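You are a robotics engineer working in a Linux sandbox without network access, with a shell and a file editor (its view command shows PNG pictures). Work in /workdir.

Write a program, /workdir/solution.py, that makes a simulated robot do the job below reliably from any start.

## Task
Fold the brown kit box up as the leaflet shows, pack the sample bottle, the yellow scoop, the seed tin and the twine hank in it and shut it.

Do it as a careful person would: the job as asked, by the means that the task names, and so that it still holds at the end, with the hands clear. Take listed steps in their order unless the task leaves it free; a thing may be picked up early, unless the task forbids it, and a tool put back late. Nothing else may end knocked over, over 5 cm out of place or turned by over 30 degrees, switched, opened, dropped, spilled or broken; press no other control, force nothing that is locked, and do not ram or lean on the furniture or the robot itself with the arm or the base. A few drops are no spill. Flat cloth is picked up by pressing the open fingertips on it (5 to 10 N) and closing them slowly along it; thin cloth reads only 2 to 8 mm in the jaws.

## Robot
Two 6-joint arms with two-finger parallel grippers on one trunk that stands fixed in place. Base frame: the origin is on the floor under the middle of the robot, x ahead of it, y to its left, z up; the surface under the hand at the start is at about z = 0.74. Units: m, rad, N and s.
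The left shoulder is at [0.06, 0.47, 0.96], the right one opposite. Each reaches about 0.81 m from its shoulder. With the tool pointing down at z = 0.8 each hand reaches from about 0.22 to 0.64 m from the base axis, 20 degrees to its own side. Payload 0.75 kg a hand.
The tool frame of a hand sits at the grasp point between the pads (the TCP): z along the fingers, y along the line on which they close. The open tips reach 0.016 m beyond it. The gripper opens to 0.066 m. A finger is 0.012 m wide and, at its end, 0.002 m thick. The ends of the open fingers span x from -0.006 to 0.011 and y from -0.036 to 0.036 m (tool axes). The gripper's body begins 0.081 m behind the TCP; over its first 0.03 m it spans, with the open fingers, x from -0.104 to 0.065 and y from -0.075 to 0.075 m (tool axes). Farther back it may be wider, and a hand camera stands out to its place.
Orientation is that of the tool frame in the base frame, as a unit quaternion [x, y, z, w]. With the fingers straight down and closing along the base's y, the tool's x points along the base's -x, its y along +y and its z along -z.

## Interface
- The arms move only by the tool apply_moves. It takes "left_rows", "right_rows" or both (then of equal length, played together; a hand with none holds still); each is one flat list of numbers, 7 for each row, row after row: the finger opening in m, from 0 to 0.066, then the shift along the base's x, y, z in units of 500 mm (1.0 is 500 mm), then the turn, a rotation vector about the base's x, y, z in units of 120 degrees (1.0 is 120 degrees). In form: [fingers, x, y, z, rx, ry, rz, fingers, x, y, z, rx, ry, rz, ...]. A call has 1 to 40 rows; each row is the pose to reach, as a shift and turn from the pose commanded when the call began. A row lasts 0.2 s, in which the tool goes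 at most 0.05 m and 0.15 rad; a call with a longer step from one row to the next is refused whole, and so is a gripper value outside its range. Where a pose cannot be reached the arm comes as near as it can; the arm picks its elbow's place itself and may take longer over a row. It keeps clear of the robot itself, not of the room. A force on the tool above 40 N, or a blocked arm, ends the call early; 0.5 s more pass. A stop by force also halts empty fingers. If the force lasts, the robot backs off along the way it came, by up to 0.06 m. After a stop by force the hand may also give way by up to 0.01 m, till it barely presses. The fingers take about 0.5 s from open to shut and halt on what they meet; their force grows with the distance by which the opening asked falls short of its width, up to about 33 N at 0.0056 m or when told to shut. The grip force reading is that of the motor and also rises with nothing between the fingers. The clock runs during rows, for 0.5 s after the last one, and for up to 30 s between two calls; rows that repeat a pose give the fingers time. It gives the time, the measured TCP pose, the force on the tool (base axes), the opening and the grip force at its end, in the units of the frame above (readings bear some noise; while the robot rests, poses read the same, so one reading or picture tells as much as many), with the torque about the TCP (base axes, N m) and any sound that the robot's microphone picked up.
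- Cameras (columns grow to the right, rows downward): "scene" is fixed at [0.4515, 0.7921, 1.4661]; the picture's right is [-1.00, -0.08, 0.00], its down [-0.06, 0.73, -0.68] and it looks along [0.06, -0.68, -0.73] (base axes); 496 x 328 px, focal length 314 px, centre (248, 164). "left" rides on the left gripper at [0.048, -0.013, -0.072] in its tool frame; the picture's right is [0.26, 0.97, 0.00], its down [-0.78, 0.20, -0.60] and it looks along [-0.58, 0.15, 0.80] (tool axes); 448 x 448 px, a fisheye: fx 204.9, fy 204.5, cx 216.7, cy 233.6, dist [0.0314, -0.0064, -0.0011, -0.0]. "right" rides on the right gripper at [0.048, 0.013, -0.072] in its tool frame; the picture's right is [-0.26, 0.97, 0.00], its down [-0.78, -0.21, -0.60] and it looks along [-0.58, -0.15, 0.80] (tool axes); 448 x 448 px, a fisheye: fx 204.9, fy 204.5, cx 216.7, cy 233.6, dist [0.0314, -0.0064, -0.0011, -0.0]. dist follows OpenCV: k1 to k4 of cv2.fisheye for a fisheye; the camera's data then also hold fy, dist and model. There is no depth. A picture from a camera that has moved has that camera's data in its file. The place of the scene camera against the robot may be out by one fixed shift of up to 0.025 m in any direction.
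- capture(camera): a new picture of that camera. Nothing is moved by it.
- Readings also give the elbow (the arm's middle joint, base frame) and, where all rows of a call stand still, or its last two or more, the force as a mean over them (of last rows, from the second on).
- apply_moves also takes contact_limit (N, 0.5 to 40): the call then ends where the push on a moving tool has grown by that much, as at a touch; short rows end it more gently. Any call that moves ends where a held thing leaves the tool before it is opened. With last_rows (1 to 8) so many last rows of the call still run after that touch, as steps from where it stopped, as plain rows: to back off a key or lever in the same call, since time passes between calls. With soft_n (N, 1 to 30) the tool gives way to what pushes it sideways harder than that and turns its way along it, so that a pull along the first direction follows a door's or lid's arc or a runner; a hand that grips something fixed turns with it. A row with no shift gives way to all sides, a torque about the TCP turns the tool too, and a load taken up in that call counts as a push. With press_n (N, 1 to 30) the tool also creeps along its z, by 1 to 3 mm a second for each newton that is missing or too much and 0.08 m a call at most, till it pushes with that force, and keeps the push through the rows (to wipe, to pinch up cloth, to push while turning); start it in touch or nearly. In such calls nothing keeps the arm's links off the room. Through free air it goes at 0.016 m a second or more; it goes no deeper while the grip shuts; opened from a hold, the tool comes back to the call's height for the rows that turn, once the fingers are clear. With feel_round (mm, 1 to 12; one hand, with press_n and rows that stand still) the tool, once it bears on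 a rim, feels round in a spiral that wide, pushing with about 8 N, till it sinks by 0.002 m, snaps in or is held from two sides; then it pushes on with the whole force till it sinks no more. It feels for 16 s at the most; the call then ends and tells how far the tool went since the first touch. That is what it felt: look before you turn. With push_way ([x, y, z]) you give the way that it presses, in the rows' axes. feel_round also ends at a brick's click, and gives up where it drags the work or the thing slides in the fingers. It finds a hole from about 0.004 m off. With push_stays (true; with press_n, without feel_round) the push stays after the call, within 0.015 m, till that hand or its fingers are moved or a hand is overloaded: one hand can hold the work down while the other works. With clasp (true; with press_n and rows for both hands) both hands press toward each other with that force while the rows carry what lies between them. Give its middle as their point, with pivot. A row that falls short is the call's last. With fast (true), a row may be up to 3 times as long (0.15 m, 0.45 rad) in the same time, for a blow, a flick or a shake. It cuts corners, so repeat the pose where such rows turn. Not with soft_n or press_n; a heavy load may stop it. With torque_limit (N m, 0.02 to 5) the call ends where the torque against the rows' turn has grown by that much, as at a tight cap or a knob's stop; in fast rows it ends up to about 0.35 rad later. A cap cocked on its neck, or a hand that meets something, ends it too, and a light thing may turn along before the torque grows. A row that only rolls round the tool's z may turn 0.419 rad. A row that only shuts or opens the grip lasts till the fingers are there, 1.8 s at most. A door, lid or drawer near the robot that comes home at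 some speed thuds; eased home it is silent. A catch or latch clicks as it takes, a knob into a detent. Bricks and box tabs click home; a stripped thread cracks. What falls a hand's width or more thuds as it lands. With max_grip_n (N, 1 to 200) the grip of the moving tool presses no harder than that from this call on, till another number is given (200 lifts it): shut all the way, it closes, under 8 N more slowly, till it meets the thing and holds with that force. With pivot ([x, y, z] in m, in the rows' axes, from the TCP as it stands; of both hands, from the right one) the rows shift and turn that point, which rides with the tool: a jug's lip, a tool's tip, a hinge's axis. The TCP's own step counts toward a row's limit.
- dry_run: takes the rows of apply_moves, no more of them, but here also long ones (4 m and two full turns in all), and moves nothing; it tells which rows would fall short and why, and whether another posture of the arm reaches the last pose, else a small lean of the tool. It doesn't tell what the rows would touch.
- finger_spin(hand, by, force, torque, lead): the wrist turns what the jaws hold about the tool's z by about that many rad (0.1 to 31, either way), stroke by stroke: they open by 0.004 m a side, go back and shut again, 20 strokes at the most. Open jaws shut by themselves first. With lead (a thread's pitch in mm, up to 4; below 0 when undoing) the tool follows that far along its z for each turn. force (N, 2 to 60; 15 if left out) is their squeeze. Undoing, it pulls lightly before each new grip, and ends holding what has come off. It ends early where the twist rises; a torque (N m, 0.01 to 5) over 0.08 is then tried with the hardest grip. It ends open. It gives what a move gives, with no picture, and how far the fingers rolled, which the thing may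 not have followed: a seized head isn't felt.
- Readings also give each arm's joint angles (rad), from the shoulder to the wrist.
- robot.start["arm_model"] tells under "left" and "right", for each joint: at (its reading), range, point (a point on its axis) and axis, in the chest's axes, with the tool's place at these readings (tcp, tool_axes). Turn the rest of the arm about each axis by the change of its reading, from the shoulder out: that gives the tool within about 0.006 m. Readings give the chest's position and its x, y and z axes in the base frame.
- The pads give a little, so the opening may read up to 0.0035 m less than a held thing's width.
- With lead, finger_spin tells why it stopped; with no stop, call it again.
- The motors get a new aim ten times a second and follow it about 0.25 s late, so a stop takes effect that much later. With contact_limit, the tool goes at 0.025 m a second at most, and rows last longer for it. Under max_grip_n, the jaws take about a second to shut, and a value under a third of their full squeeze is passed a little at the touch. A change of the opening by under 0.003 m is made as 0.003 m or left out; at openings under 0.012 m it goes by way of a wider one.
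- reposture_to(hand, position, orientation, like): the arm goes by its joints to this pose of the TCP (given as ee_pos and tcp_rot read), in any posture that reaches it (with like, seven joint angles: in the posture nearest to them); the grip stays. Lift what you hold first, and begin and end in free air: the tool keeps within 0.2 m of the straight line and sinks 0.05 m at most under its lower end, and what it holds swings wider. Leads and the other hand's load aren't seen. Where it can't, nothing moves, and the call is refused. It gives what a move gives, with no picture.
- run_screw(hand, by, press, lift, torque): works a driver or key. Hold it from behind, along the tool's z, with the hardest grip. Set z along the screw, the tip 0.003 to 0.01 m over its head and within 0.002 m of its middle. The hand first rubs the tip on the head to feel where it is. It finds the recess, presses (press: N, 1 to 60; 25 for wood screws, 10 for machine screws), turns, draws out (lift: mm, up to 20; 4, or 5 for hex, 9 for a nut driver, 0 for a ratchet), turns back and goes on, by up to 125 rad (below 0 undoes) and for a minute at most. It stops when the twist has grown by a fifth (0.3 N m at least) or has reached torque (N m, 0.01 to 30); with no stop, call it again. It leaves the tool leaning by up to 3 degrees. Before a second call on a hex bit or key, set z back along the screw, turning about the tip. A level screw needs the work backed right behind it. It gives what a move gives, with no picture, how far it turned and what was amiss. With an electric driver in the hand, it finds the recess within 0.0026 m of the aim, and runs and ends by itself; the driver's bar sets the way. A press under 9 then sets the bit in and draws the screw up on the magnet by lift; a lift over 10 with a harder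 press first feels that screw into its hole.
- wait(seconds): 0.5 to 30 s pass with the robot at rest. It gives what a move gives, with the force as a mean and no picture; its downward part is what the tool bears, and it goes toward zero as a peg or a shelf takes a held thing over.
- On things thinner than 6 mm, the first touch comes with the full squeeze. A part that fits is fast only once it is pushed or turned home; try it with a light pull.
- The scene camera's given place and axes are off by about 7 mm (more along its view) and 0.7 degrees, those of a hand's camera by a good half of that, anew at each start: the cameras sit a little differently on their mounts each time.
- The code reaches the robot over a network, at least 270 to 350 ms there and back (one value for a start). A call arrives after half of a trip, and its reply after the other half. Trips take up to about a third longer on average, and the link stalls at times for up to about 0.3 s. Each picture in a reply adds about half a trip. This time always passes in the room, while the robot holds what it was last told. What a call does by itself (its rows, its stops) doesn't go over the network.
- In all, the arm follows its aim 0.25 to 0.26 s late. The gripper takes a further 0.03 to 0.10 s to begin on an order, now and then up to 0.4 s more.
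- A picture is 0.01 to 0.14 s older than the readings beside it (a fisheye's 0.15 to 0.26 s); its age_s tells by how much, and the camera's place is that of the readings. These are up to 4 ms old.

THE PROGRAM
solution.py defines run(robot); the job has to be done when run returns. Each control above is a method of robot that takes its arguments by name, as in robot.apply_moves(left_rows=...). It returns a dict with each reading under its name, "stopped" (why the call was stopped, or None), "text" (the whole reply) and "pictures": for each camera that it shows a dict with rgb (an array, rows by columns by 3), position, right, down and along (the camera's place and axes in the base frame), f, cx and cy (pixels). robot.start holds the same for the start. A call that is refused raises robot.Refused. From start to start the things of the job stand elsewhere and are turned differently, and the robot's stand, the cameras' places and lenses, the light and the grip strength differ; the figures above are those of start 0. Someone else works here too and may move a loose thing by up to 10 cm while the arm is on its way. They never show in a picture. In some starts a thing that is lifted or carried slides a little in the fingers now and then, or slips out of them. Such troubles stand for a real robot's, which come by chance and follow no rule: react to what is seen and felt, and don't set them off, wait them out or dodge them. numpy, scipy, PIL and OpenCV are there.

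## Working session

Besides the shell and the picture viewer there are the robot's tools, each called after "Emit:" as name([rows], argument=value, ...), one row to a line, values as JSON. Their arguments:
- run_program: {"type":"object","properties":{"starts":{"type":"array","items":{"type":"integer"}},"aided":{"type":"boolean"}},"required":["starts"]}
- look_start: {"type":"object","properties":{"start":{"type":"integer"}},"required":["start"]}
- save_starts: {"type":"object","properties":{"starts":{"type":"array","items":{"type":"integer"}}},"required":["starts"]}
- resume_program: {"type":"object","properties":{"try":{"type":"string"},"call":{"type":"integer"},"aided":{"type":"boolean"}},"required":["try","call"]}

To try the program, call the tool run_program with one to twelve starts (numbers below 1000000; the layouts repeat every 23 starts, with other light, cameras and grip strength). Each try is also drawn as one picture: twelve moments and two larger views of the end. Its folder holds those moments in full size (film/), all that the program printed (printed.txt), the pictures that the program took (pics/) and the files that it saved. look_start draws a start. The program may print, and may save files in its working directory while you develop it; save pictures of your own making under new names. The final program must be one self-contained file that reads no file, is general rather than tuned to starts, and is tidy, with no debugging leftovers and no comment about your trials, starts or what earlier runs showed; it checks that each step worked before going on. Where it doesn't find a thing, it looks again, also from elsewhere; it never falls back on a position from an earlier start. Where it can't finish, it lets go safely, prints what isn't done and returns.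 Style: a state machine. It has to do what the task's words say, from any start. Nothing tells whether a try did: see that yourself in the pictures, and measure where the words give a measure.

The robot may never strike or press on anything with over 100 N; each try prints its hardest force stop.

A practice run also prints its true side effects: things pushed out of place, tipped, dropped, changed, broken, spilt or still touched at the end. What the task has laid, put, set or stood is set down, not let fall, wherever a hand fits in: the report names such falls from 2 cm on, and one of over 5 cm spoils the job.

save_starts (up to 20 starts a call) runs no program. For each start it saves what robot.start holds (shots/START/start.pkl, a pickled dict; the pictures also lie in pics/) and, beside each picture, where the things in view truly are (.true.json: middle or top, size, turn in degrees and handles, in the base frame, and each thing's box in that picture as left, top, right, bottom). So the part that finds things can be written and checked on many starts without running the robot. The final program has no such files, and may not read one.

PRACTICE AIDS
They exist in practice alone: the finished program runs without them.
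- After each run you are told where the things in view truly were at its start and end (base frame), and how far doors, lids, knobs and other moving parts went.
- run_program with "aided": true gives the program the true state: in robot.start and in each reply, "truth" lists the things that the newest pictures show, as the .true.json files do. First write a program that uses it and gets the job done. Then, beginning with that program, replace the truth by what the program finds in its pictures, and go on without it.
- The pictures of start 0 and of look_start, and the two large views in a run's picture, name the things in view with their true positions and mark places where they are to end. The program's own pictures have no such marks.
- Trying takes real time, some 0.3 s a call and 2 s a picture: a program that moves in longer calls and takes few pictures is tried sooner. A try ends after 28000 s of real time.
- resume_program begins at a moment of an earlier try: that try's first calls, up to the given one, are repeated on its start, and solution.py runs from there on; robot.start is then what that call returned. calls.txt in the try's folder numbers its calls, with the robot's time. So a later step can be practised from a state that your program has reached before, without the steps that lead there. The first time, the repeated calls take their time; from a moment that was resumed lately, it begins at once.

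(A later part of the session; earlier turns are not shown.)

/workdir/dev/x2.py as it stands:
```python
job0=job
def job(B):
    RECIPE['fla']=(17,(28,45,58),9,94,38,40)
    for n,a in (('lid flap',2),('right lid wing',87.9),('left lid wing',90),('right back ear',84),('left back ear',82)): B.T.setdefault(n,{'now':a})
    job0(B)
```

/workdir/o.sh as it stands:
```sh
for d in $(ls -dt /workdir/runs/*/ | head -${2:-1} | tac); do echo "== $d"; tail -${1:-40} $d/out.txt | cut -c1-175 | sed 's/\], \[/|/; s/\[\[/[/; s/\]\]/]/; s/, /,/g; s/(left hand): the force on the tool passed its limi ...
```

```bash
cd /workdir; cat dev/g3.py dev/g4.py dev/g5.py dev/g6.py dev/g7.py dev/g8.py; cat dev/trk.py
```

```text
def outer(K,O,t,g,H=0,V=0,gc=None,n=1,at=1):
    p,R,g_,n,w=K.pose(O[0],O[1],t,g,gc,side=1,n=n);F=-K.ex*H-UP*V;q=np.array(O)-(1-at)*g*dirn(t)
    return p,R,g_,n,np.r_[F,np.cross(K.o+K.ex*q[0]/1000+UP*q[1]/1000-p,F)]
def chain(F,T,I,s):
    ridge=np.array([0,1.5])+43*dirn(F)+7*dirn(F+T);return ridge+s*dirn(F+T+I)+1.5*dirn(F+T+I-90)
STEPS=((90,37,32,0,4,-3,.5),(115,33,32,0,4,-1,.2),(140,25,32,3,0,1,.2),(160,18,32,6,-2,1,.3),(180,13,32,10,-2,0,.5))
def roll(B,h='left',STEPS=STEPS):
    at,out,_=SPOTS['front'];cam=pick_cam(B,h,at,out,[(-10,75,0,60),(-25,45,-50,40),(-8,14,0,10)]);K=crease(B,at,out,cam);F=angle(B,'front');T0=angle(B,'top');S=Flap(B,'front')
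    x=S.outline(F)[:,0].max();travel(B,h,*outer(K,(x+8,90),0,66)[:3]);look(B,h,'roll');K=crease(B,at,out,cam);B.said={};log('roll',state(B));H,V=7,2.5
    def go(tag,way,**k):
        ok=B.move(**k,**{h:way});rep(B,h,K,f'{tag} H{H:.0f} V{V:.0f}')
        if not ok: raise Stop(tag)
    def fix(tag,O,t,g,at=1,gc=None,n=1):
        nonlocal H,V
        H+=np.clip(0.45*(87-angle(B,'front')),-3,3);m=K.tips(B,h)[1];V+=np.clip(0.5*(m[1]-O[1]),-4,4);go(tag,[outer(K,O,t,g,H,V,gc,at=at,n=n)])
    try:
        B.move(**{h:[outer(K,(x+8,22),0,66)]})
        go('up',[outer(K,(x,22),0,66,0,0),outer(K,(3,36),0,66,H,V,n=8)],v=0.008);fix(' ',(3,36),0,66)
        go('tilt',[outer(K,(3,37),-50,66,H,V)]);fix(' ',(3,37),-50,66)
        go('over',[outer(K,(3,37),-50,40,H,V,n=3)])
        for A,zo,s,sq,dv,dh,at in STEPS:
            T1=max(T0,np.interp(A,[90,120,180],[15,45,68]));I=chain(89,T1,A-T1,s);O=np.array([2.2,zo]);d=O-I;g=np.linalg.norm(d);t=math.degrees(math.atan2(d[1],d[0]));H+=dh;V+=dv
            go(A,[outer(K,O,t,g,H,V,g-sq,at=at,n=3)],v=0.008);fix(' ',O,t,g,at,g-sq)
    except Stop: pass
    return K,(O,t,g,H,V)
def job(B):
    h='left';B.cap('scene');p,R=B.true(h);B.repost(h,np.array([0.45,0.36,0.92]),R);rep(B,h,None,'top',1)
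    pp=pin(B,(0,250,3),N=13);K,_=roll(B)
    p,R=B.true(h);g=grip(B,h)[0]/1000+0.016;B.move(**{h:[(p,R,min(g,0.066),4),(p+UP*0.06,R),HOLD]});rep(B,h,None,'free',1);B.cap('scene')
def flatten(B,name,Ns=(12,18,24),h='left',N=12):
    S=Flap(B,name);at,out=S.at,S.out;cam=pick_cam(B,h,at,out,[(-40,30,0,66),(-40,3,30,50),(-42,3,50,30)]);K=crease(B,at,out,cam);th0=angle(B,name);t0=B.last['clock']
    D=min(63.3-S.outline(th0)[:,0].max(),43);travel(B,h,*K.pose(-D,58,FLAT,66)[:3]);look(B,h,'hover');K=crease(B,at,out,cam)
    B.move(v=0.012,**{h:[K.pose(-D,3,FLAT,66),K.pose(-D,3,FLAT,66,N=N,n=2),HOLD]});look(B,h,'down');K=crease(B,at,out,cam);tp=K.tips(B,h);d=-tp[0][0];K.o=K.o+[0,0,(tp[0][1]-3)/1000]
    up=[]
    for th in np.linspace(th0-3,135,12):
        t=min(FLAT+(th-th0+3)*0.9,46);G=S.gap(d,th,t);up.append((t,G,th))
    B.move(**{h:[K.pose(-d,3,t,G,G-2.5*min(1,(th-th0+3)/40),N=N,T=np.interp(th,[th0,135],[1,3])) for t,G,th in up]+[HOLD]});rep(B,h,K,f' d{d:.0f} 135')
    O=np.array([-d,3])+G0*dirn(46) if (G0:=up[-1][1]) else 0;a=(O-[0,1.5])@dirn(135);g=G0-2.5
    def press(th,P,n=1):
        O=np.array([0,1.5])+a*dirn(th)+1.5*dirn(th-90);f=dirn((180-th)/2)*P
        return outer(K,O,math.degrees(math.asin((O[1]-np.interp(th,[135,145],[3,6]))/G0)),g,f[1],f[0],n=n)
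    ths=np.linspace(135,168,len(Ns)+1)[1:]
    for th,P in zip(np.maximum(ths,150),Ns):
        ok=B.move(w=0.09,**{h:[press(th,P,4),HOLD]});rep(B,h,K,f' {th:.0f} P{P}')
        if not ok: break
    B.move(w=0.09,**{h:[press(155,9,3),press(145,6,2),K.pose(-d,3,46,G0,g,N=8,T=2,n=2)]+[K.pose(-d,3,t,G,G-1,N=8,T=1) for t,G,th in up[::-1] if th>80]+[K.pose(-d,4,5,62,n=2),K.pose(-d,60,0,62),HOLD]});look(B,h,'free')
    log(name,f'a{a:.0f} =',state(B),f'in {B.last["clock"]-t0:.0f}s')
def job(B):
    h='left';B.cap('scene');p,R=B.true(h);B.repost(h,np.array([0.45,0.36,0.92]),R);rep(B,h,None,'top',1);log(state(B))
    flatten(B,'sideR',(10,14,18,22,26));flatten(B,'sideL',(12,18,22))
def poke(B,p,lean,X,n=1,g=0):
    """Shut tips at p (box mm), the tool's top leaning by the vector lean (degrees, box axes), its x near X."""
    c,Rb=B.frame();a=np.linalg.norm(lean);Z=-Rb@np.r_[unit(np.array(lean,float))*math.sin(rad(a)),math.cos(rad(a))];x=unit(X-Z*(X@Z));R=np.array([x,np.cross(Z,x),Z]).T
    return c+Rb@np.array(p,float)/1000-R@[0.0047,0,0.016],R,g,n
def best_roll(B,h,make):
    best=None
    for a in range(0,360,90):
        X=B.frame()[1]@np.r_[dirn(a),0];q=B.A[h].q;cost=0
        for w in make(X):
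            q1=ik(h,*w[:2])
            if q1 is None or (q1>HI-.08).any() or (q1<LO+.08).any() or q1[4]<0.25: cost=1e9;break
            cost+=abs(q1-q).max();q=q1
        if best is None or cost<best[0]: best=(cost,X)
    return best[1] if best[0]<1e8 else None
def ear2(B,name,top=158,h='left'):
    sx,sy=np.sign(SPOTS[name][0]);t0=B.last['clock'];line=name
    def at(a,s,g,up=0,n=1):
        c,Rb=B.frame();along=np.array([-sx*math.sin(rad(a)),sy*math.cos(rad(a)),0]);X=s*Rb@along;R=np.array([X,np.cross(-UP,X),-UP]).T
        lean=38/math.tan(rad(np.interp(a,[a0,70],[b0,89])))
        return c+Rb@(np.array([sx*(101.5+lean),sy*63.3,29+up])+along*30)/1000-R@[0.0047,0,0.016],R,g/1000,n
    for stroke in range(3):
        a0=angle(B,name);b0=angle(B,'side'+name[-1])
        if a0>80: break
        def reach(s):
            q=ik(h,*at(a0,s,0)[:2]);return -99 if abs(q[5])>3 else min(top,a0+math.degrees(3-q[5]*np.sign(ik(h,*at(a0+5,s,0)[:2],q)[5]-q[5])))
        s=max((1,-1),key=reach);end=reach(s)
        travel(B,h,*at(a0,s,26,35)[:3]);look(B,h,'ear');a0=angle(B,name);low=0.58*end-3
        B.move(v=0.016,opts=dict(max_grip_n=12),**{h:[at(a0,s,26,35),at(a0,s,26),at(a0,s,0,n=2),(None,None,None,3)]});w=grip(B,h)
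        B.move(w=0.14,**{h:[at(a,s,0) for a in np.linspace(a0,end,int((end-a0)/8)+2)]+[HOLD]});B.cap(h,name);line+=f' {a0:.0f}>{angle(B,name):.0f}/{end:.0f} side {angle(B,"side"+name[-1]):.0f} {w} {force(B,h)}'
        B.move(w=0.14,opts=dict(max_grip_n=200),**{h:[at(a,s,0) for a in np.linspace(end,low,int((end-low)/8)+2)]+[at(low,s,20,n=3),at(low,s,20,35),HOLD]});look(B,h,'free')
    log(line,'=',state(B),f'in {B.last["clock"]-t0:.0f}s')
def front(B):
    if do_fold(B,'inner',TT=9,N=13) and do_fold(B,'front',N=13,TT=9):
        roll(B);p,R=B.true('left');g=grip(B,'left')[0]/1000+0.016;B.move(left=[(p,R,min(g,0.066),4),(p+UP*0.06,R),HOLD]);rep(B,'left',None,'free',1)
def job(B):
    h='left';B.cap('scene');p,R=B.true(h);B.repost(h,np.array([0.45,0.36,0.92]),R);rep(B,h,None,'top',1);log(state(B))
    pin(B,(0,250,3),N=13);front(B)
def tray(B):
    h='left';wake(B);c,Rb=B.frame();sides=sorted(('sideR','sideL'),key=lambda n:-max(ease(complex(x,c[1]),B.trk.x[5],n)-abs(x-c[0])*3 for x in np.arange(0.35,0.5,0.01)))
    for i,n in enumerate(sides):
        arrange(B,[n],i>0)
        if not do_fold(B,n): return
        flatten(B,n,(12,17,21))
    place(B,0.44+0.345j,156);log(state(B),B.last['clock']);p=pin(B,(0,250,3),N=13);ear2(B,'fearR');ear2(B,'fearL');log('calls',B.last['clock'])
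    if do_fold(B,'inner',TT=9,N=13): log(state(B));return do_fold(B,'front',N=13,TT=9)
def job(B):
    if tray(B):
        roll(B);p,R=B.true('left');g=grip(B,'left')[0]/1000+0.016;B.move(left=[(p,R,min(g,0.066),4),(p+UP*0.06,R),HOLD]);rep(B,'left',None,'free',1)
def seat(B,K,h='left'):
    u,z=K.tips(B,h)[0];z=15;Xs=np.sign(B.A[h].pose[1][:,0]@K.xt)
    def pose(sx,psi,phi,lam,g,H=0,V=0,dz=0,du=0,n=1,Hh=0):
        w=sx*K.xt;c,s=dirn(psi);jh=c*K.ex+s*w;nn=s*K.ex-c*w;c,s=dirn(phi);j=c*jh+s*UP;Z0=s*jh-c*UP;c,s=dirn(lam);Z=c*Z0+s*nn;Xn=c*nn-s*Z0
        X=-sx*Xs*Xn;R=np.array([X,np.cross(Z,X),Z]).T;low=K.o+((u+du)*K.ex+(z+dz)*UP-5.1*w)/1000;high=low+(g*j-5.1*Xn)/1000
        p=high-j*g/2000-R@[0.0047,0,0.016];F1=(H+Hh)*K.ex;F2=-V*UP-Hh*K.ex
        return p,R,g/1000,n,np.r_[F1+F2,np.cross(low-p,F1)+np.cross(high-p,F2)]
    swing=[(0,0,0),(0,20,0),(10,38,2),(30,41,7),(50,41,12),(70,41,17),(84,41,19)];best=None
    for sx in (1,-1):
        q=B.A[h].q;qs=[]
        for a in swing+[(84,30,19)]:
            q=ik(h,*pose(sx,*a,66)[:2],q)
            if q is None: break
            qs.append(q)
        else:
            qs=np.array(qs);m=min((HI-qs).min(),(qs-LO).min(),qs[:,4].min()-0.2);det('seat',sx,m,qs[-1])
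            if best is None or m>best[0]: best=(m,sx)
    sx=best[1];H=7
    def go(tag,way,**k):
        ok=B.move(**k,**{h:way});rep(B,h,K,tag)
        if not ok: raise Stop(tag)
    try:
        go('open',[pose(sx,0,0,0,9,H/2,n=2),pose(sx,0,0,0,66,H,n=8),HOLD],opts=dict(max_grip_n=200))
        go('tilt',[pose(sx,*a,66,H) for a in swing[1:3]]+[HOLD])
        go('yaw',[pose(sx,*a,66,H) for a in swing[3:]]+[HOLD])
        for V in (6,13,20,26): go(f'V{V}',[pose(sx,84,32,19,66,H,V,dz=-V/10,n=4,Hh=V/6),HOLD])
    except Stop: pass
    go('off',[pose(sx,84,34,19,66,2,0,n=4),pose(sx,84,41,19,66,0,0,du=-25,n=3),HOLD]);go('up',[pose(sx,84,20,0,66,du=-25,dz=60),HOLD])
ST=((90,37,32,0,4,-3,.5),(115,33,32,0,4,-1,.2),(140,25,32,3,0,1,.2),(160,18,32,6,-2,1,.3),(180,15,32,5,-2,0,.5))
def job(B):
    h='left';B.cap('scene');p,R=B.true(h);B.repost(h,np.array([0.45,0.36,0.92]),R);rep(B,h,None,'top',1)
    pin(B,(0,250,3),N=13);K,_=roll(B,STEPS=ST);seat(B,K)
def lidparts(B):
    names=['wingR','wingL','flap']
    while names:
        c,Rb=B.frame();names.sort(key=lambda n:-ease(complex(*c[:2]),B.trk.x[5],n));arrange(B,names);n=names.pop(0)
        do_fold(B,n,TT=4,N=14);log(state(B))
def job(B):
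    B.T.setdefault('right back ear',{'now':-12.6});B.T.setdefault('left back ear',{'now':-26.4})
    h='left';B.cap('scene');p,R=B.true(h);B.repost(h,np.array([0.45,0.36,0.92]),R);rep(B,h,None,'top',1)
    p=pin(B,(0,250,3),N=13);ear2(B,'bearR');ear2(B,'bearL');unpin(B,p);B.repost('right',np.array([0.35,-0.3,0.95]),DOWN)
    lidparts(B);place(B,0.383+0.226j,-25);log(state(B))
# ---------------------------------------------------------------- the box: panels in mm, drawn flat
def both(pts): return pts+[(-x,y) for x,y in pts[::-1]]
PANELS={'base':(None,(0,0),(1,0),both([(101.5,-66.5),(101.5,66.5)])),
 'front':('base',(0,-66.5),(0,-1),both([(102.5,-109.5),(102.5,-66.5)])),
 'top':('front',(0,-109.5),(0,-1),both([(98.6,-116.5),(99,-109.5)])),
 'inner':('top',(0,-116.5),(0,-1),both([(96.5,-156),(98.6,-116.5)])),
 'back':('base',(0,66.5),(0,1),both([(102.5,66.5),(102.5,109.7)])),
 'lid':('back',(0,109.7),(0,1),both([(96.6,109.7),(96.6,232.5)])),
 'flap':('lid',(0,232.5),(0,1),both([(90,232.5),(79.5,267.5)]))}
for _s,_n in ((1,'R'),(-1,'L')):
    for _name,_parent,_at,_out,_pts in (
        ('side','base',(101.5,0),(1,0),[(101.5,-63.3),(145,-63.3),(145,63.3),(101.5,63.3)]),
        ('fear','side'+_n,(123,-63.3),(0,-1),[(104.5,-117),(133,-117),(143,-98),(143,-63.3),(104.5,-63.3)]),
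        ('bear','side'+_n,(123,63.3),(0,1),[(104.5,63.3),(143,63.3),(143,95),(133,112),(104.5,112)]),
        ('wing','lid',(96.6,170),(1,0),[(96.6,113),(103,116),(115,128),(130,155),(130,214),(96.6,226.5)])):
        PANELS[_name+_n]=(_parent,(_s*_at[0],_at[1]),(_s*_out[0],_out[1]),[(_s*x,y) for x,y in _pts][::_s])
NAMES=list(PANELS);IDX={n:i for i,n in enumerate(NAMES)};UP=np.array([0,0,1.]);HALF=1.5
def panel_frames(ang):
    out={'base':(np.eye(3),np.zeros(3))}
    for n in NAMES[1:]:
        parent,at,o,_=PANELS[n];R0,t0=out[parent];at=np.array([at[0],at[1],HALF]);R=mat(np.array([o[1],-o[0],0.])*rad(ang[IDX[n]]))
        out[n]=(R0@R,t0+R0@(at-R@at))
    return np.array([out[n][0] for n in NAMES]),np.array([out[n][1] for n in NAMES])
def _outline():
    planes=[];S=[]
    for k,n in enumerate(NAMES):
        pts=np.array(PANELS[n][3],float);pl=[(0,0,1,2*HALF),(0,0,-1,0)]
        for a,b in zip(pts,np.roll(pts,-1,0)):
            l=np.linalg.norm(b-a);d=(b-a)/l;pl.append((d[1],-d[0],0,d[1]*a[0]-d[0]*a[1]))
            for t in np.linspace(0,l,max(2,round(l/4.5))*2+1)[1::2]:
                p=a+d*t
                if n=='inner' and p[1]<-155.9 and 36<abs(p[0])<76:
                    if not 42<abs(p[0])<70: continue
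                    p=p+[0,-2.5]
                if 1.5<t<l-1.5: S+=[(k,*p,z,*d,0,0) for z in (0,2*HALF)]
        planes.append(np.array(pl,float))
    for s in (1,-1):
        S+=[(0,s*x,-59.35,HALF,1,0,0,1) for x in np.arange(40,72,3.5)]
        S+=[(0,s*x,-59.35,2*HALF,0,1,0,2) for x in (37.3,74)]
    return planes,np.array(S)
PLANES,SAMPLES=_outline()
def cast(fr,o,D):
    """First panel that each ray meets: distance, panel, outward normal of the face."""
    T=np.full(len(D),np.inf);K=np.full(len(D),-1);N=np.zeros((len(D),3))
    for k,pl in enumerate(PLANES):
        n=pl[:,:3]@fr[0][k].T;den=D@n.T;den[abs(den)<1e-9]=1e-9;t=(pl[:,3]+n@(fr[1][k]-o))/den
        enter=np.where(den<0,t,-np.inf);j=enter.argmax(1);t0=enter.max(1)
        hit=(t0<np.where(den>0,t,np.inf).min(1))&(t0>0)&(t0<T);T[hit]=t0[hit];K[hit]=k;N[hit]=n[j[hit]]
    return T,K,N
def unit(v): return v/np.maximum(np.linalg.norm(v,axis=-1,keepdims=True),1e-12)
def sample(im,q,order=1,cval=0): return map_coordinates(im,[q[...,1],q[...,0]],order=order,cval=cval)
class View:
    """One picture of a hand's camera with the pose that the hand read."""
    def __init__(s,pic,p,R,mount):
        s.pic=pic;s.p=p;s.arm=np.array(pic['position'])-p+R@mount;s.C=np.array([pic['right'],pic['down'],pic['along']]).T
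        im=pic['rgb'].astype(np.float32);I=im.sum(2);sm=cv2.GaussianBlur(im,(0,0),0.7)
        s.warm=np.log((sm[...,0]+25)/(sm[...,2]+25));s.lum=np.log(sm.sum(2)+60)
        dark=I<np.clip(0.45*np.percentile(I,75),130,230)
        s.hidden=cv2.dilate(cv2.morphologyEx(dark.astype(np.uint8),cv2.MORPH_OPEN,np.ones((8,8))),np.ones((6,6)))
NA=len(NAMES);BOX=slice(0,6);ANG=slice(6,6+NA);HAND={'left':slice(6+NA,12+NA),'right':slice(12+NA,18+NA)};NX=18+NA
class Tracker:
    """State (mm, degrees): box x y z, tilt x y, yaw; the creases; each hand's error of place and turn."""
    def __init__(s):
        s.x=np.zeros(NX);s.x[2]=740;s.P=np.diag(np.r_[np.array([15,15,.2,.1,.1,5]),np.full(NA,.3),[5,5,5,3,3,3]*2]**2)
    def box(s,x=None):
        x=s.x if x is None else x
        return x[:3].copy(),mat(np.radians([x[3],x[4],0]))@Rz(rad(x[5]))
    def hand(s,h,x=None):
        e=(s.x if x is None else x)[HAND[h]];return e[:3]/1000,mat(np.radians(e[3:]))
    def angle(s,n): return s.x[6+IDX[n]]
    def set(s,i,v,sd):
        i=6+IDX[i] if isinstance(i,str) else i
        s.x[i]=v;s.P[i,:]=0;s.P[:,i]=0;s.P[i,i]=sd*sd
    def loosen(s,i,sd):
        i=np.arange(NX)[6+IDX[i] if isinstance(i,str) else i];s.P[i,i]+=np.square(sd)
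    def camera(s,h,v,x):
        """The camera's place (mm) and axes in the box's frame."""
        c,Rb=s.box(x);dp,D=s.hand(h,x);return Rb.T@((v.p+dp+D@v.arm)*1000-c),Rb.T@D@v.C
    def points(s,x,S,fr=None):
        R,t=fr or panel_frames(x[ANG]);k=S[:,0].astype(int);return np.einsum('nij,nj->ni',R[k],S[:,1:4])+t[k]
    def edges(s,h,v,x):
        """Outline points in view: samples, pixels, pixel normals and kinds (0 against the table, 1 slot, 2 against card)."""
        fr=panel_frames(x[ANG]);cam=s.camera(h,v,x);S=SAMPLES;k=S[:,0].astype(int);P=s.points(x,S,fr)
        ray=P-cam[0];dist=np.linalg.norm(ray,axis=1);ray/=dist[:,None];along=np.einsum('nij,nj->ni',fr[0][k],S[:,4:7]);side=unit(np.cross(ray,along))
        hit=[cast(fr,cam[0],unit(ray*dist[:,None]+side*d)) for d in (-0.4,0.4)]
        flip=hit[0][0]>hit[1][0];near=np.minimum(hit[0][0],hit[1][0]);far=np.maximum(hit[0][0],hit[1][0]);side[flip]*=-1
        own=np.where(flip,hit[1][1],hit[0][1])==k;seen=own&(abs(near-dist)<3)
        wide=cast(fr,cam[0],unit(ray*dist[:,None]+side*(1+dist[:,None]*0.022)))
        kind=np.full(len(S),-1);kind[seen&np.isinf(far)&np.isinf(wide[0])]=0
        kind[seen&np.isfinite(far)&(far>dist+7)]=2
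        kind[S[:,7]>0]=np.where((near>dist-5)&(S[:,7]==1),1,-1)[S[:,7]>0]
        u=project(v.pic,P,cam);t=unit(project(v.pic,P+along*0.5,cam)-u);n=np.c_[t[:,1],-t[:,0]]
        n*=np.sign((n*(project(v.pic,P+side*0.5,cam)-u)).sum(1))[:,None]
        ok=(kind>=0)&(ray@cam[1][:,2]>0.4)&(abs((ray*along).sum(1))<0.97)&(sample(v.hidden,u,0,1)==0)
        return S[ok],u[ok],n[ok],kind[ok]
    def response(s,v,u,n,kind,reach):
        """How much each place along the normals looks like the edge sought, from 0 to 1."""
        off=np.arange(-reach-3,reach+3.01,0.5);t=np.c_[-n[:,1],n[:,0]];q=u[:,None]+n[:,None]*off[None,:,None]
        W,L=(sum(sample(im,q+t[:,None]*d) for d in (-1.5,0,1.5))/3 for im in (v.warm,v.lum));m=slice(6,-6)
        r=np.where((kind==0)[:,None],(W[:,4:-8]-W[:,8:-4])/0.12,np.where((kind==1)[:,None],(np.minimum(L[:,:-12],L[:,12:])-L[:,m])/0.25,abs(L[:,4:-8]-L[:,8:-4])/0.2))
        r=np.maximum(r,0);return off[m],np.where(sample(v.hidden,q[:,m],0,1)>0,0,r/(1+r))
    def score(s,h,v,x,panels=None,reach=1.5):
        S,u,n,kind=s.edges(h,v,x)
        if panels: keep=np.isin(S[:,0],[IDX[p] for p in panels]);u,n,kind=u[keep],n[keep],kind[keep]
        if not len(u): return 0.,0
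        return float(s.response(v,u,n,kind,reach)[1].max(1).mean()),len(u)
    def update(s,views,reaches=(14,9,6,4,2.5,2)):
        x0=s.x.copy();x=x0.copy();info=np.linalg.inv(s.P+1e-6*np.eye(NX))
        for reach in reaches:
            obs=[]
            for h,v in views:
                S,u,n,kind=s.edges(h,v,x)
                if len(u)<5: continue
                off,r=s.response(v,u,n,kind,reach);j=(r*(1-0.3*(off/reach)**2))[:,1:-1].argmax(1)+1;i=np.arange(len(j));best=r[i,j]
                frac=np.clip(0.5*(r[i,j-1]-r[i,j+1])/np.minimum(r[i,j-1]-2*best+r[i,j+1],-1e-9),-1,1);ok=best>0.2
                obs.append((h,v,S[ok],(u+n*(off[j]+0.5*frac)[:,None])[ok],n[ok],(np.choose(kind,[1,1,0.5])*np.minimum(1,best*2))[ok]))
            if not obs: return 0,9
            def res(x):
                fr=panel_frames(x[ANG]);return np.concatenate([((project(v.pic,s.points(x,S,fr),s.camera(h,v,x))-tg)*n).sum(1) for h,v,S,tg,n,w in obs])
            e=res(x);J=np.array([(res(x+d*0.01)-e)/0.01 for d in np.eye(NX)]).T;w0=np.concatenate([o[5] for o in obs]);step=np.zeros(NX)
            for scale in (max(reach/2,.8),)*2+(max(reach/4,.6),)*3+(max(reach/7,.5),)*3:
                w=w0/(1+((e+J@step)/scale)**2)/max(scale,1)**2;H=info+J.T@(J*w[:,None])
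                step=np.linalg.solve(H,info@(x0-x)-J.T@(w*e))
            x=x+step
        s.x=x;s.P=np.linalg.inv(H);e=abs(e+J@step)
        return int((e<1).sum()),float((e<1).sum()/sum(len(s.edges(h,v,x)[1]) for h,v in views))
TRUTH={'front':'front wall','top':'wall top','inner':'inner wall','back':'back wall','lid':'lid','flap':'lid flap'}
for _n,_w in (('R','right'),('L','left')): TRUTH.update({'side'+_n:_w+' side','fear'+_n:_w+' front ear','bear'+_n:_w+' back ear','wing'+_n:_w+' lid wing'})
def overlay(T,h,v,k=2):
    im=cv2.resize(v.pic['rgb'][...,::-1],None,fx=k,fy=k,interpolation=cv2.INTER_CUBIC);S,u,n,kind=T.edges(h,v,T.x)
    for a,b in zip(u,kind): cv2.circle(im,tuple(int(round(c)) for c in (a+.5)*k-.5),1,[(0,0,255),(255,255,0),(255,0,0)][b],-1)
    return im[::-1,::-1].copy()
```

```bash
cd /workdir; bash mk.sh dev/lib4.py dev/trk.py dev/exp.py dev/f5.py dev/g1.py dev/g3.py dev/g4.py dev/g5.py dev/g6.py dev/g7.py dev/g8.py dev/g9.py dev/h1.py dev/x2.py; cd fk; time python t12.py "M=1.3" | cut -c1-170
```

```text
pin (200, 0.9) [-1.  0. -0.] 12:-1,-1,14 r0.71
up (2.8, 9.3) [[4.1, 177.6], [6.2, 179.5]] 5:2,0,1 g 2.8 9.3 box 383,232,2 -24 t1 fro=90.3 top=90.6 bac=76.4 lid=10.0 fla=47.1 siR=90.0 feR=90.2 beR=89.0 siL=90.0 feL=90.
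free [[123.6, 162.1], [153.5, 159.4]] 8:-0,0,0 g 30.0 0.0 box 383,231,0 -24 t0 fro=89.7 bac=37.2 fla=49.2 beR=87.8 beL=87.8 (200, 0.9)
back [[-51.6, 146.3], [14.4, 146.2]] 5:2,0,-1 g 66.0 0.0 box 382,232,2 -24 t1 fro=90.3 top=90.7 bac=76.9 lid=9.2 fla=48.7 beR=89.0 beL=89.0 
l45 [[-34.3, 78.8], [12.3, 32.2]] 5:2,1,3 g 65.9 0.0 box 382,231,0 -24 t0 fro=90.1 top=90.6 bac=89.0 lid=48.3 fla=48.4 beR=89.7 feL=90.3 beL=89.7 
      top-fearR:1 top-fearL:1 top-Rf1:6 top-Rf-1:8 lid-Lf-1:3
   up -0.13468476423508946
away [[-35.0, 79.2], [11.5, 32.3]] 3:2,1,4 g 66.0 0.0 box 381,228,0 -24 t0 fro=90.0 top=90.0 bac=87.1 lid=48.8 fla=48.3 beR=89.6 beL=89.6 
    right [ -16.1 -105.4  102.7] 7:-0,0,0
   level 44.10000000000001
l24 [[-44.9, 70.0], [10.4, 34.1]] 6:2,-0,5 g 66.0 0.0 box 381,228,0 -24 t0 bac=90.3 lid=68.1 beR=90.1 beL=90.1 
      back-bearR:1 back-bearL:1 lid-Lf-1:5
   level 21.60000000000001
bend [[-51.9, 69.3], [4.4, 34.8]] 9:7,1,5 g 66.0 0.0 box 381,228,0 -24 t0 bac=84.1 lid=79.1 fla=84.0 beR=89.4 beL=89.4 
      back-Lf1:6 lid-Lf-1:4 flap-Rf1:5 flap-Rf-1:4 wingR-bearR:2 wingL-bearL:2
    right [-14.9 -55.7  60.3] 16:-4,-10,1
l13 [[-55.2, 67.2], [6.1, 42.7]] 16:9,8,16 g 66.0 0.0 box 382,229,0 -24 t0 top=90.3 bac=84.7 lid=81.6 fla=91.2 wiR=89.9 feL=90.2 wiL=89.9 
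      top-Rf1:4 top-Rf-1:2 back-Lf1:6 lid-Lf-1:10 flap-Rf1:6 flap-Rf-1:5 wingR-bearR:2 wingL-bearL:2
    right [-14.8 -53.7  53. ] 19:-7,-17,5
down [[-60.1, 49.0], [4.5, 36.5]] 11:3,3,13 g 65.8 0.0 box 382,229,0 -24 t0 fro=89.6 top=90.6 inn=90.6 bac=87.1 lid=96.0 fla=80.7 siR=90.2 feR=89.8 beR=89.6 wiR=89.8 siL=
      base-flap:4 inner-flap:5 inner-fearR:2 inner-fearL:2 lid-bearR:8 lid-bearL:8 lid-Lf-1:8
    right [ -15.  -102.4   95.5] 20:-0,-1,0
off [[-56.0, 56.4], [8.8, 43.6]] 9:-0,-0,0 g 66.0 0.0 box 382,229,0 -24 t0 fro=89.7 inn=90.7 bac=87.0 lid=95.9 fla=80.9 siR=90.4 siL=90.4 
      inner-flap:5 inner-fearR:2 inner-fearL:2 lid-bearR:7 lid-bearL:7 wingR-bearR:2 wingL-bearL:2
free  8:-0,0,0 g 66.0 0.0 box 382,229,0 -24 t0 fro=89.8 top=90.6 inn=90.7 bac=87.0 lid=95.5 fla=81.5 siR=90.7 feR=89.8 beR=89.6 wiR=89.7 siL=90.7 feL=89.8 beL=89.6 wiL=89
66.60000000002618
real	0m5.353s
user	0m5.031s
sys	0m0.153s
```

Emit:
resume_program(try="056_start0", call=436, aided=true)

```text
start 0: the program ran to its end; ended at 907 s after 39 calls; force stops 0; side effects: kit front is still touched; kit lid is still touched; picture: runs/063_start0/film.png
truly, at the start (base frame, m): brown kit box middle [0.47, 0.252, 0.741], turned -11.0 degrees; sample bottle middle [0.573, -0.021, 0.759], turned -90.0 degrees; brown kit box inside top [0.47, 0.254, 0.743], turned -11.0 degrees; yellow scoop middle [0.574, -0.127, 0.759], turned -90.0 degrees; seed tin middle [0.488, -0.013, 0.759], turned -90.0 degrees; twine hank middle [0.489, -0.123, 0.759], turned -90.0 degrees; brown kit box left front ear middle [0.332, 0.187, 0.741], turned to -0.0 degrees (shut 90.0, open 0.0); brown kit box left side middle [0.349, 0.276, 0.741], turned to 0.0 degrees (shut 90.0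, open 0.0); brown kit box wall top middle [0.448, 0.141, 0.741], turned to -0.0 degrees (shut 90.0, open 0.0); brown kit box inner wall middle [0.444, 0.117, 0.741], turned to -0.0 degrees (shut 90.0, open 0.0); brown kit box front wall middle [0.453, 0.166, 0.741], turned to -0.0 degrees (shut 90.0, open 0.0); goods board middle [0.528, -0.068, 0.748], turned -90.0 degrees; brown kit box left back ear middle [0.366, 0.362, 0.741], turned to 0.0 degrees (shut 90.0, open 0.0); brown kit box back wall middle [0.487, 0.339, 0.741], turned to -0.0 degrees (shut 90.0, open 0.0); brown kit box right front ear middle [0.574, 0.14, 0.741], turned to -0.0 degrees (shut 90.0, open 0.0); brown kit box right side middle [0.591, 0.229, 0.741], turned to 0.0 degrees (shut 90.0, open 0.0)
truly, at the end (base frame, m): brown kit box middle [0.381, 0.216, 0.748], turned -3.0 degrees; sample bottle middle [0.573, -0.021, 0.759], turned -90.0 degrees; yellow scoop middle [0.574, -0.127, 0.759], turned -90.0 degrees; seed tin middle [0.488, -0.013, 0.759], turned -90.0 degrees; twine hank middle [0.489, -0.123, 0.759], turned -90.0 degrees; brown kit box front wall middle [0.377, 0.147, 0.763], turned to 89.3 degrees (shut 90.0, open 0.0); brown kit box wall top middle [0.377, 0.148, 0.785], turned to 84.7 degrees (shut 90.0, open 0.0); brown kit box back wall middle [0.385, 0.281, 0.776], turned to 85.7 degrees (shut 90.0, open 0.0); brown kit box lid middle [0.383, 0.247, 0.849], turned to 31.8 degrees (shut 90.0, open 0.0); brown kit box right back ear middle [0.462, 0.272, 0.776], turned to 89.2 degrees (shut 90.0, open 0.0); brown kit box right lid wing middle [0.48, 0.227, 0.843], turned to 87.9 degrees (shut 90.0, open 0.0); brown kit box right side middle [0.483, 0.208, 0.77],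 turned to 88.9 degrees (shut 90.0, open 0.0); brown kit box left lid wing middle [0.285, 0.238, 0.843], turned to 90.0 degrees (shut 90.0, open 0.0); brown kit box lid flap middle [0.38, 0.197, 0.903], turned to 48.8 degrees (shut 90.0, open 0.0); brown kit box left side middle [0.279, 0.219, 0.77], turned to 89.0 degrees (shut 90.0, open 0.0); goods board middle [0.528, -0.068, 0.748], turned -90.0 degrees
truly, parts that move: brown kit box left front ear turns from 90 (shut) to 0 (open) degrees: -0 at the start, -0 to 90.1 on the way, 89.5 at the end; brown kit box left side turns from 90 (shut) to 0 (open) degrees: 0 at the start, 0 to 89.4 on the way, 89 at the end; brown kit box wall top turns from 90 (shut) to 0 (open) degrees: -0 at the start, -0 to 85 on the way, 84.7 at the end; brown kit box inner wall turns from 90 (shut) to 0 (open) degrees: -0 at the start, -0 to 94.3 on the way, 94.3 at the end; brown kit box front wall turns from 90 (shut) to 0 (open) degrees: -0 at the start, -0 to 90.6 on the way, 89.3 at the end; brown kit box left back ear turns from 90 (shut) to 0 (open) degrees: 0 at the start, 0 to 89.2 on the way, 89.2 at the end; brown kit box back wall turns from 90 (shut) to 0 (open) degrees: -0 at the start, -0.2 to 85.7 on the way, 85.7 at the end; brown kit box right front ear turns from 90 (shut) to 0 (open) degrees: -0 at the start, -0 to 89.5 on the way, 89.5 at the end
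```

```bash
cd /workdir; bash o.sh 30
```

```text
== /workdir/runs/063_start0/
pin (168,0.6461538461538462) [-2. -2. -2.] 24:-7,-12,23 r0.71
flap psi70 r0.45 2 B>46 19 Z>94 = 49 in 28s
up (2.0,16.8) [3.2,179.6|4.8,181.1] 6:3,-1,1 g 2.2 17.5 box 380,234,1 -23 t0 top=84.8 inn=94.2 bac=72.6 lid=15.7 fla=47.1 siR=88.9 beR=88.0 feL=90.1 
free [121.0,159.2|150.7,157.4] 8:0,1,0 g 29.8 0.0 box 382,234,1 -24 t0 bac=31.5 lid=3.7 fla=49.1 feR=89.5 beR=84.4 siL=89.0 feL=89.5 (162,0.85)
back [-60.5,148.6|5.1,148.2] 11:2,6,-2 g 65.6 0.7 box 382,234,2 -24 t1 fro=90.4 bac=79.5 lid=11.1 feL=89.8 
l45 [-36.7,78.3|9.6,31.6] 3:0,6,3 g 65.8 0.1 box 381,216,7 -3 t6 fro=89.3 top=84.7 inn=94.3 bac=85.7 lid=31.8 beR=89.2 feL=89.5 beL=89.2 
   up -42.55901157604535
B.move(**k,**({h:way+[HOLD]} if way else {}),**({'right':right+[HOLD]} if right else {}));B.cap('scene',tag);rep(B,h,K,tag,cal)
  File "solution.py",line 99,in move
    if q is None or (q>HI).any() or (q<LO).any() or abs(q[4])<0.2: raise RuntimeError(f'unreachable {h} {p} {q}')
                                                                   ^^^^^^^^^^^^^^^^^^^^^^^^^^^^^^^^^^^^^^^^^^^^^^
RuntimeError: unreachable right [0.3802 0.1067 0.8172] [ 1.0514  0.8233  1.329   0.3694  0.1998 -0.4764]

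12:11:07
```

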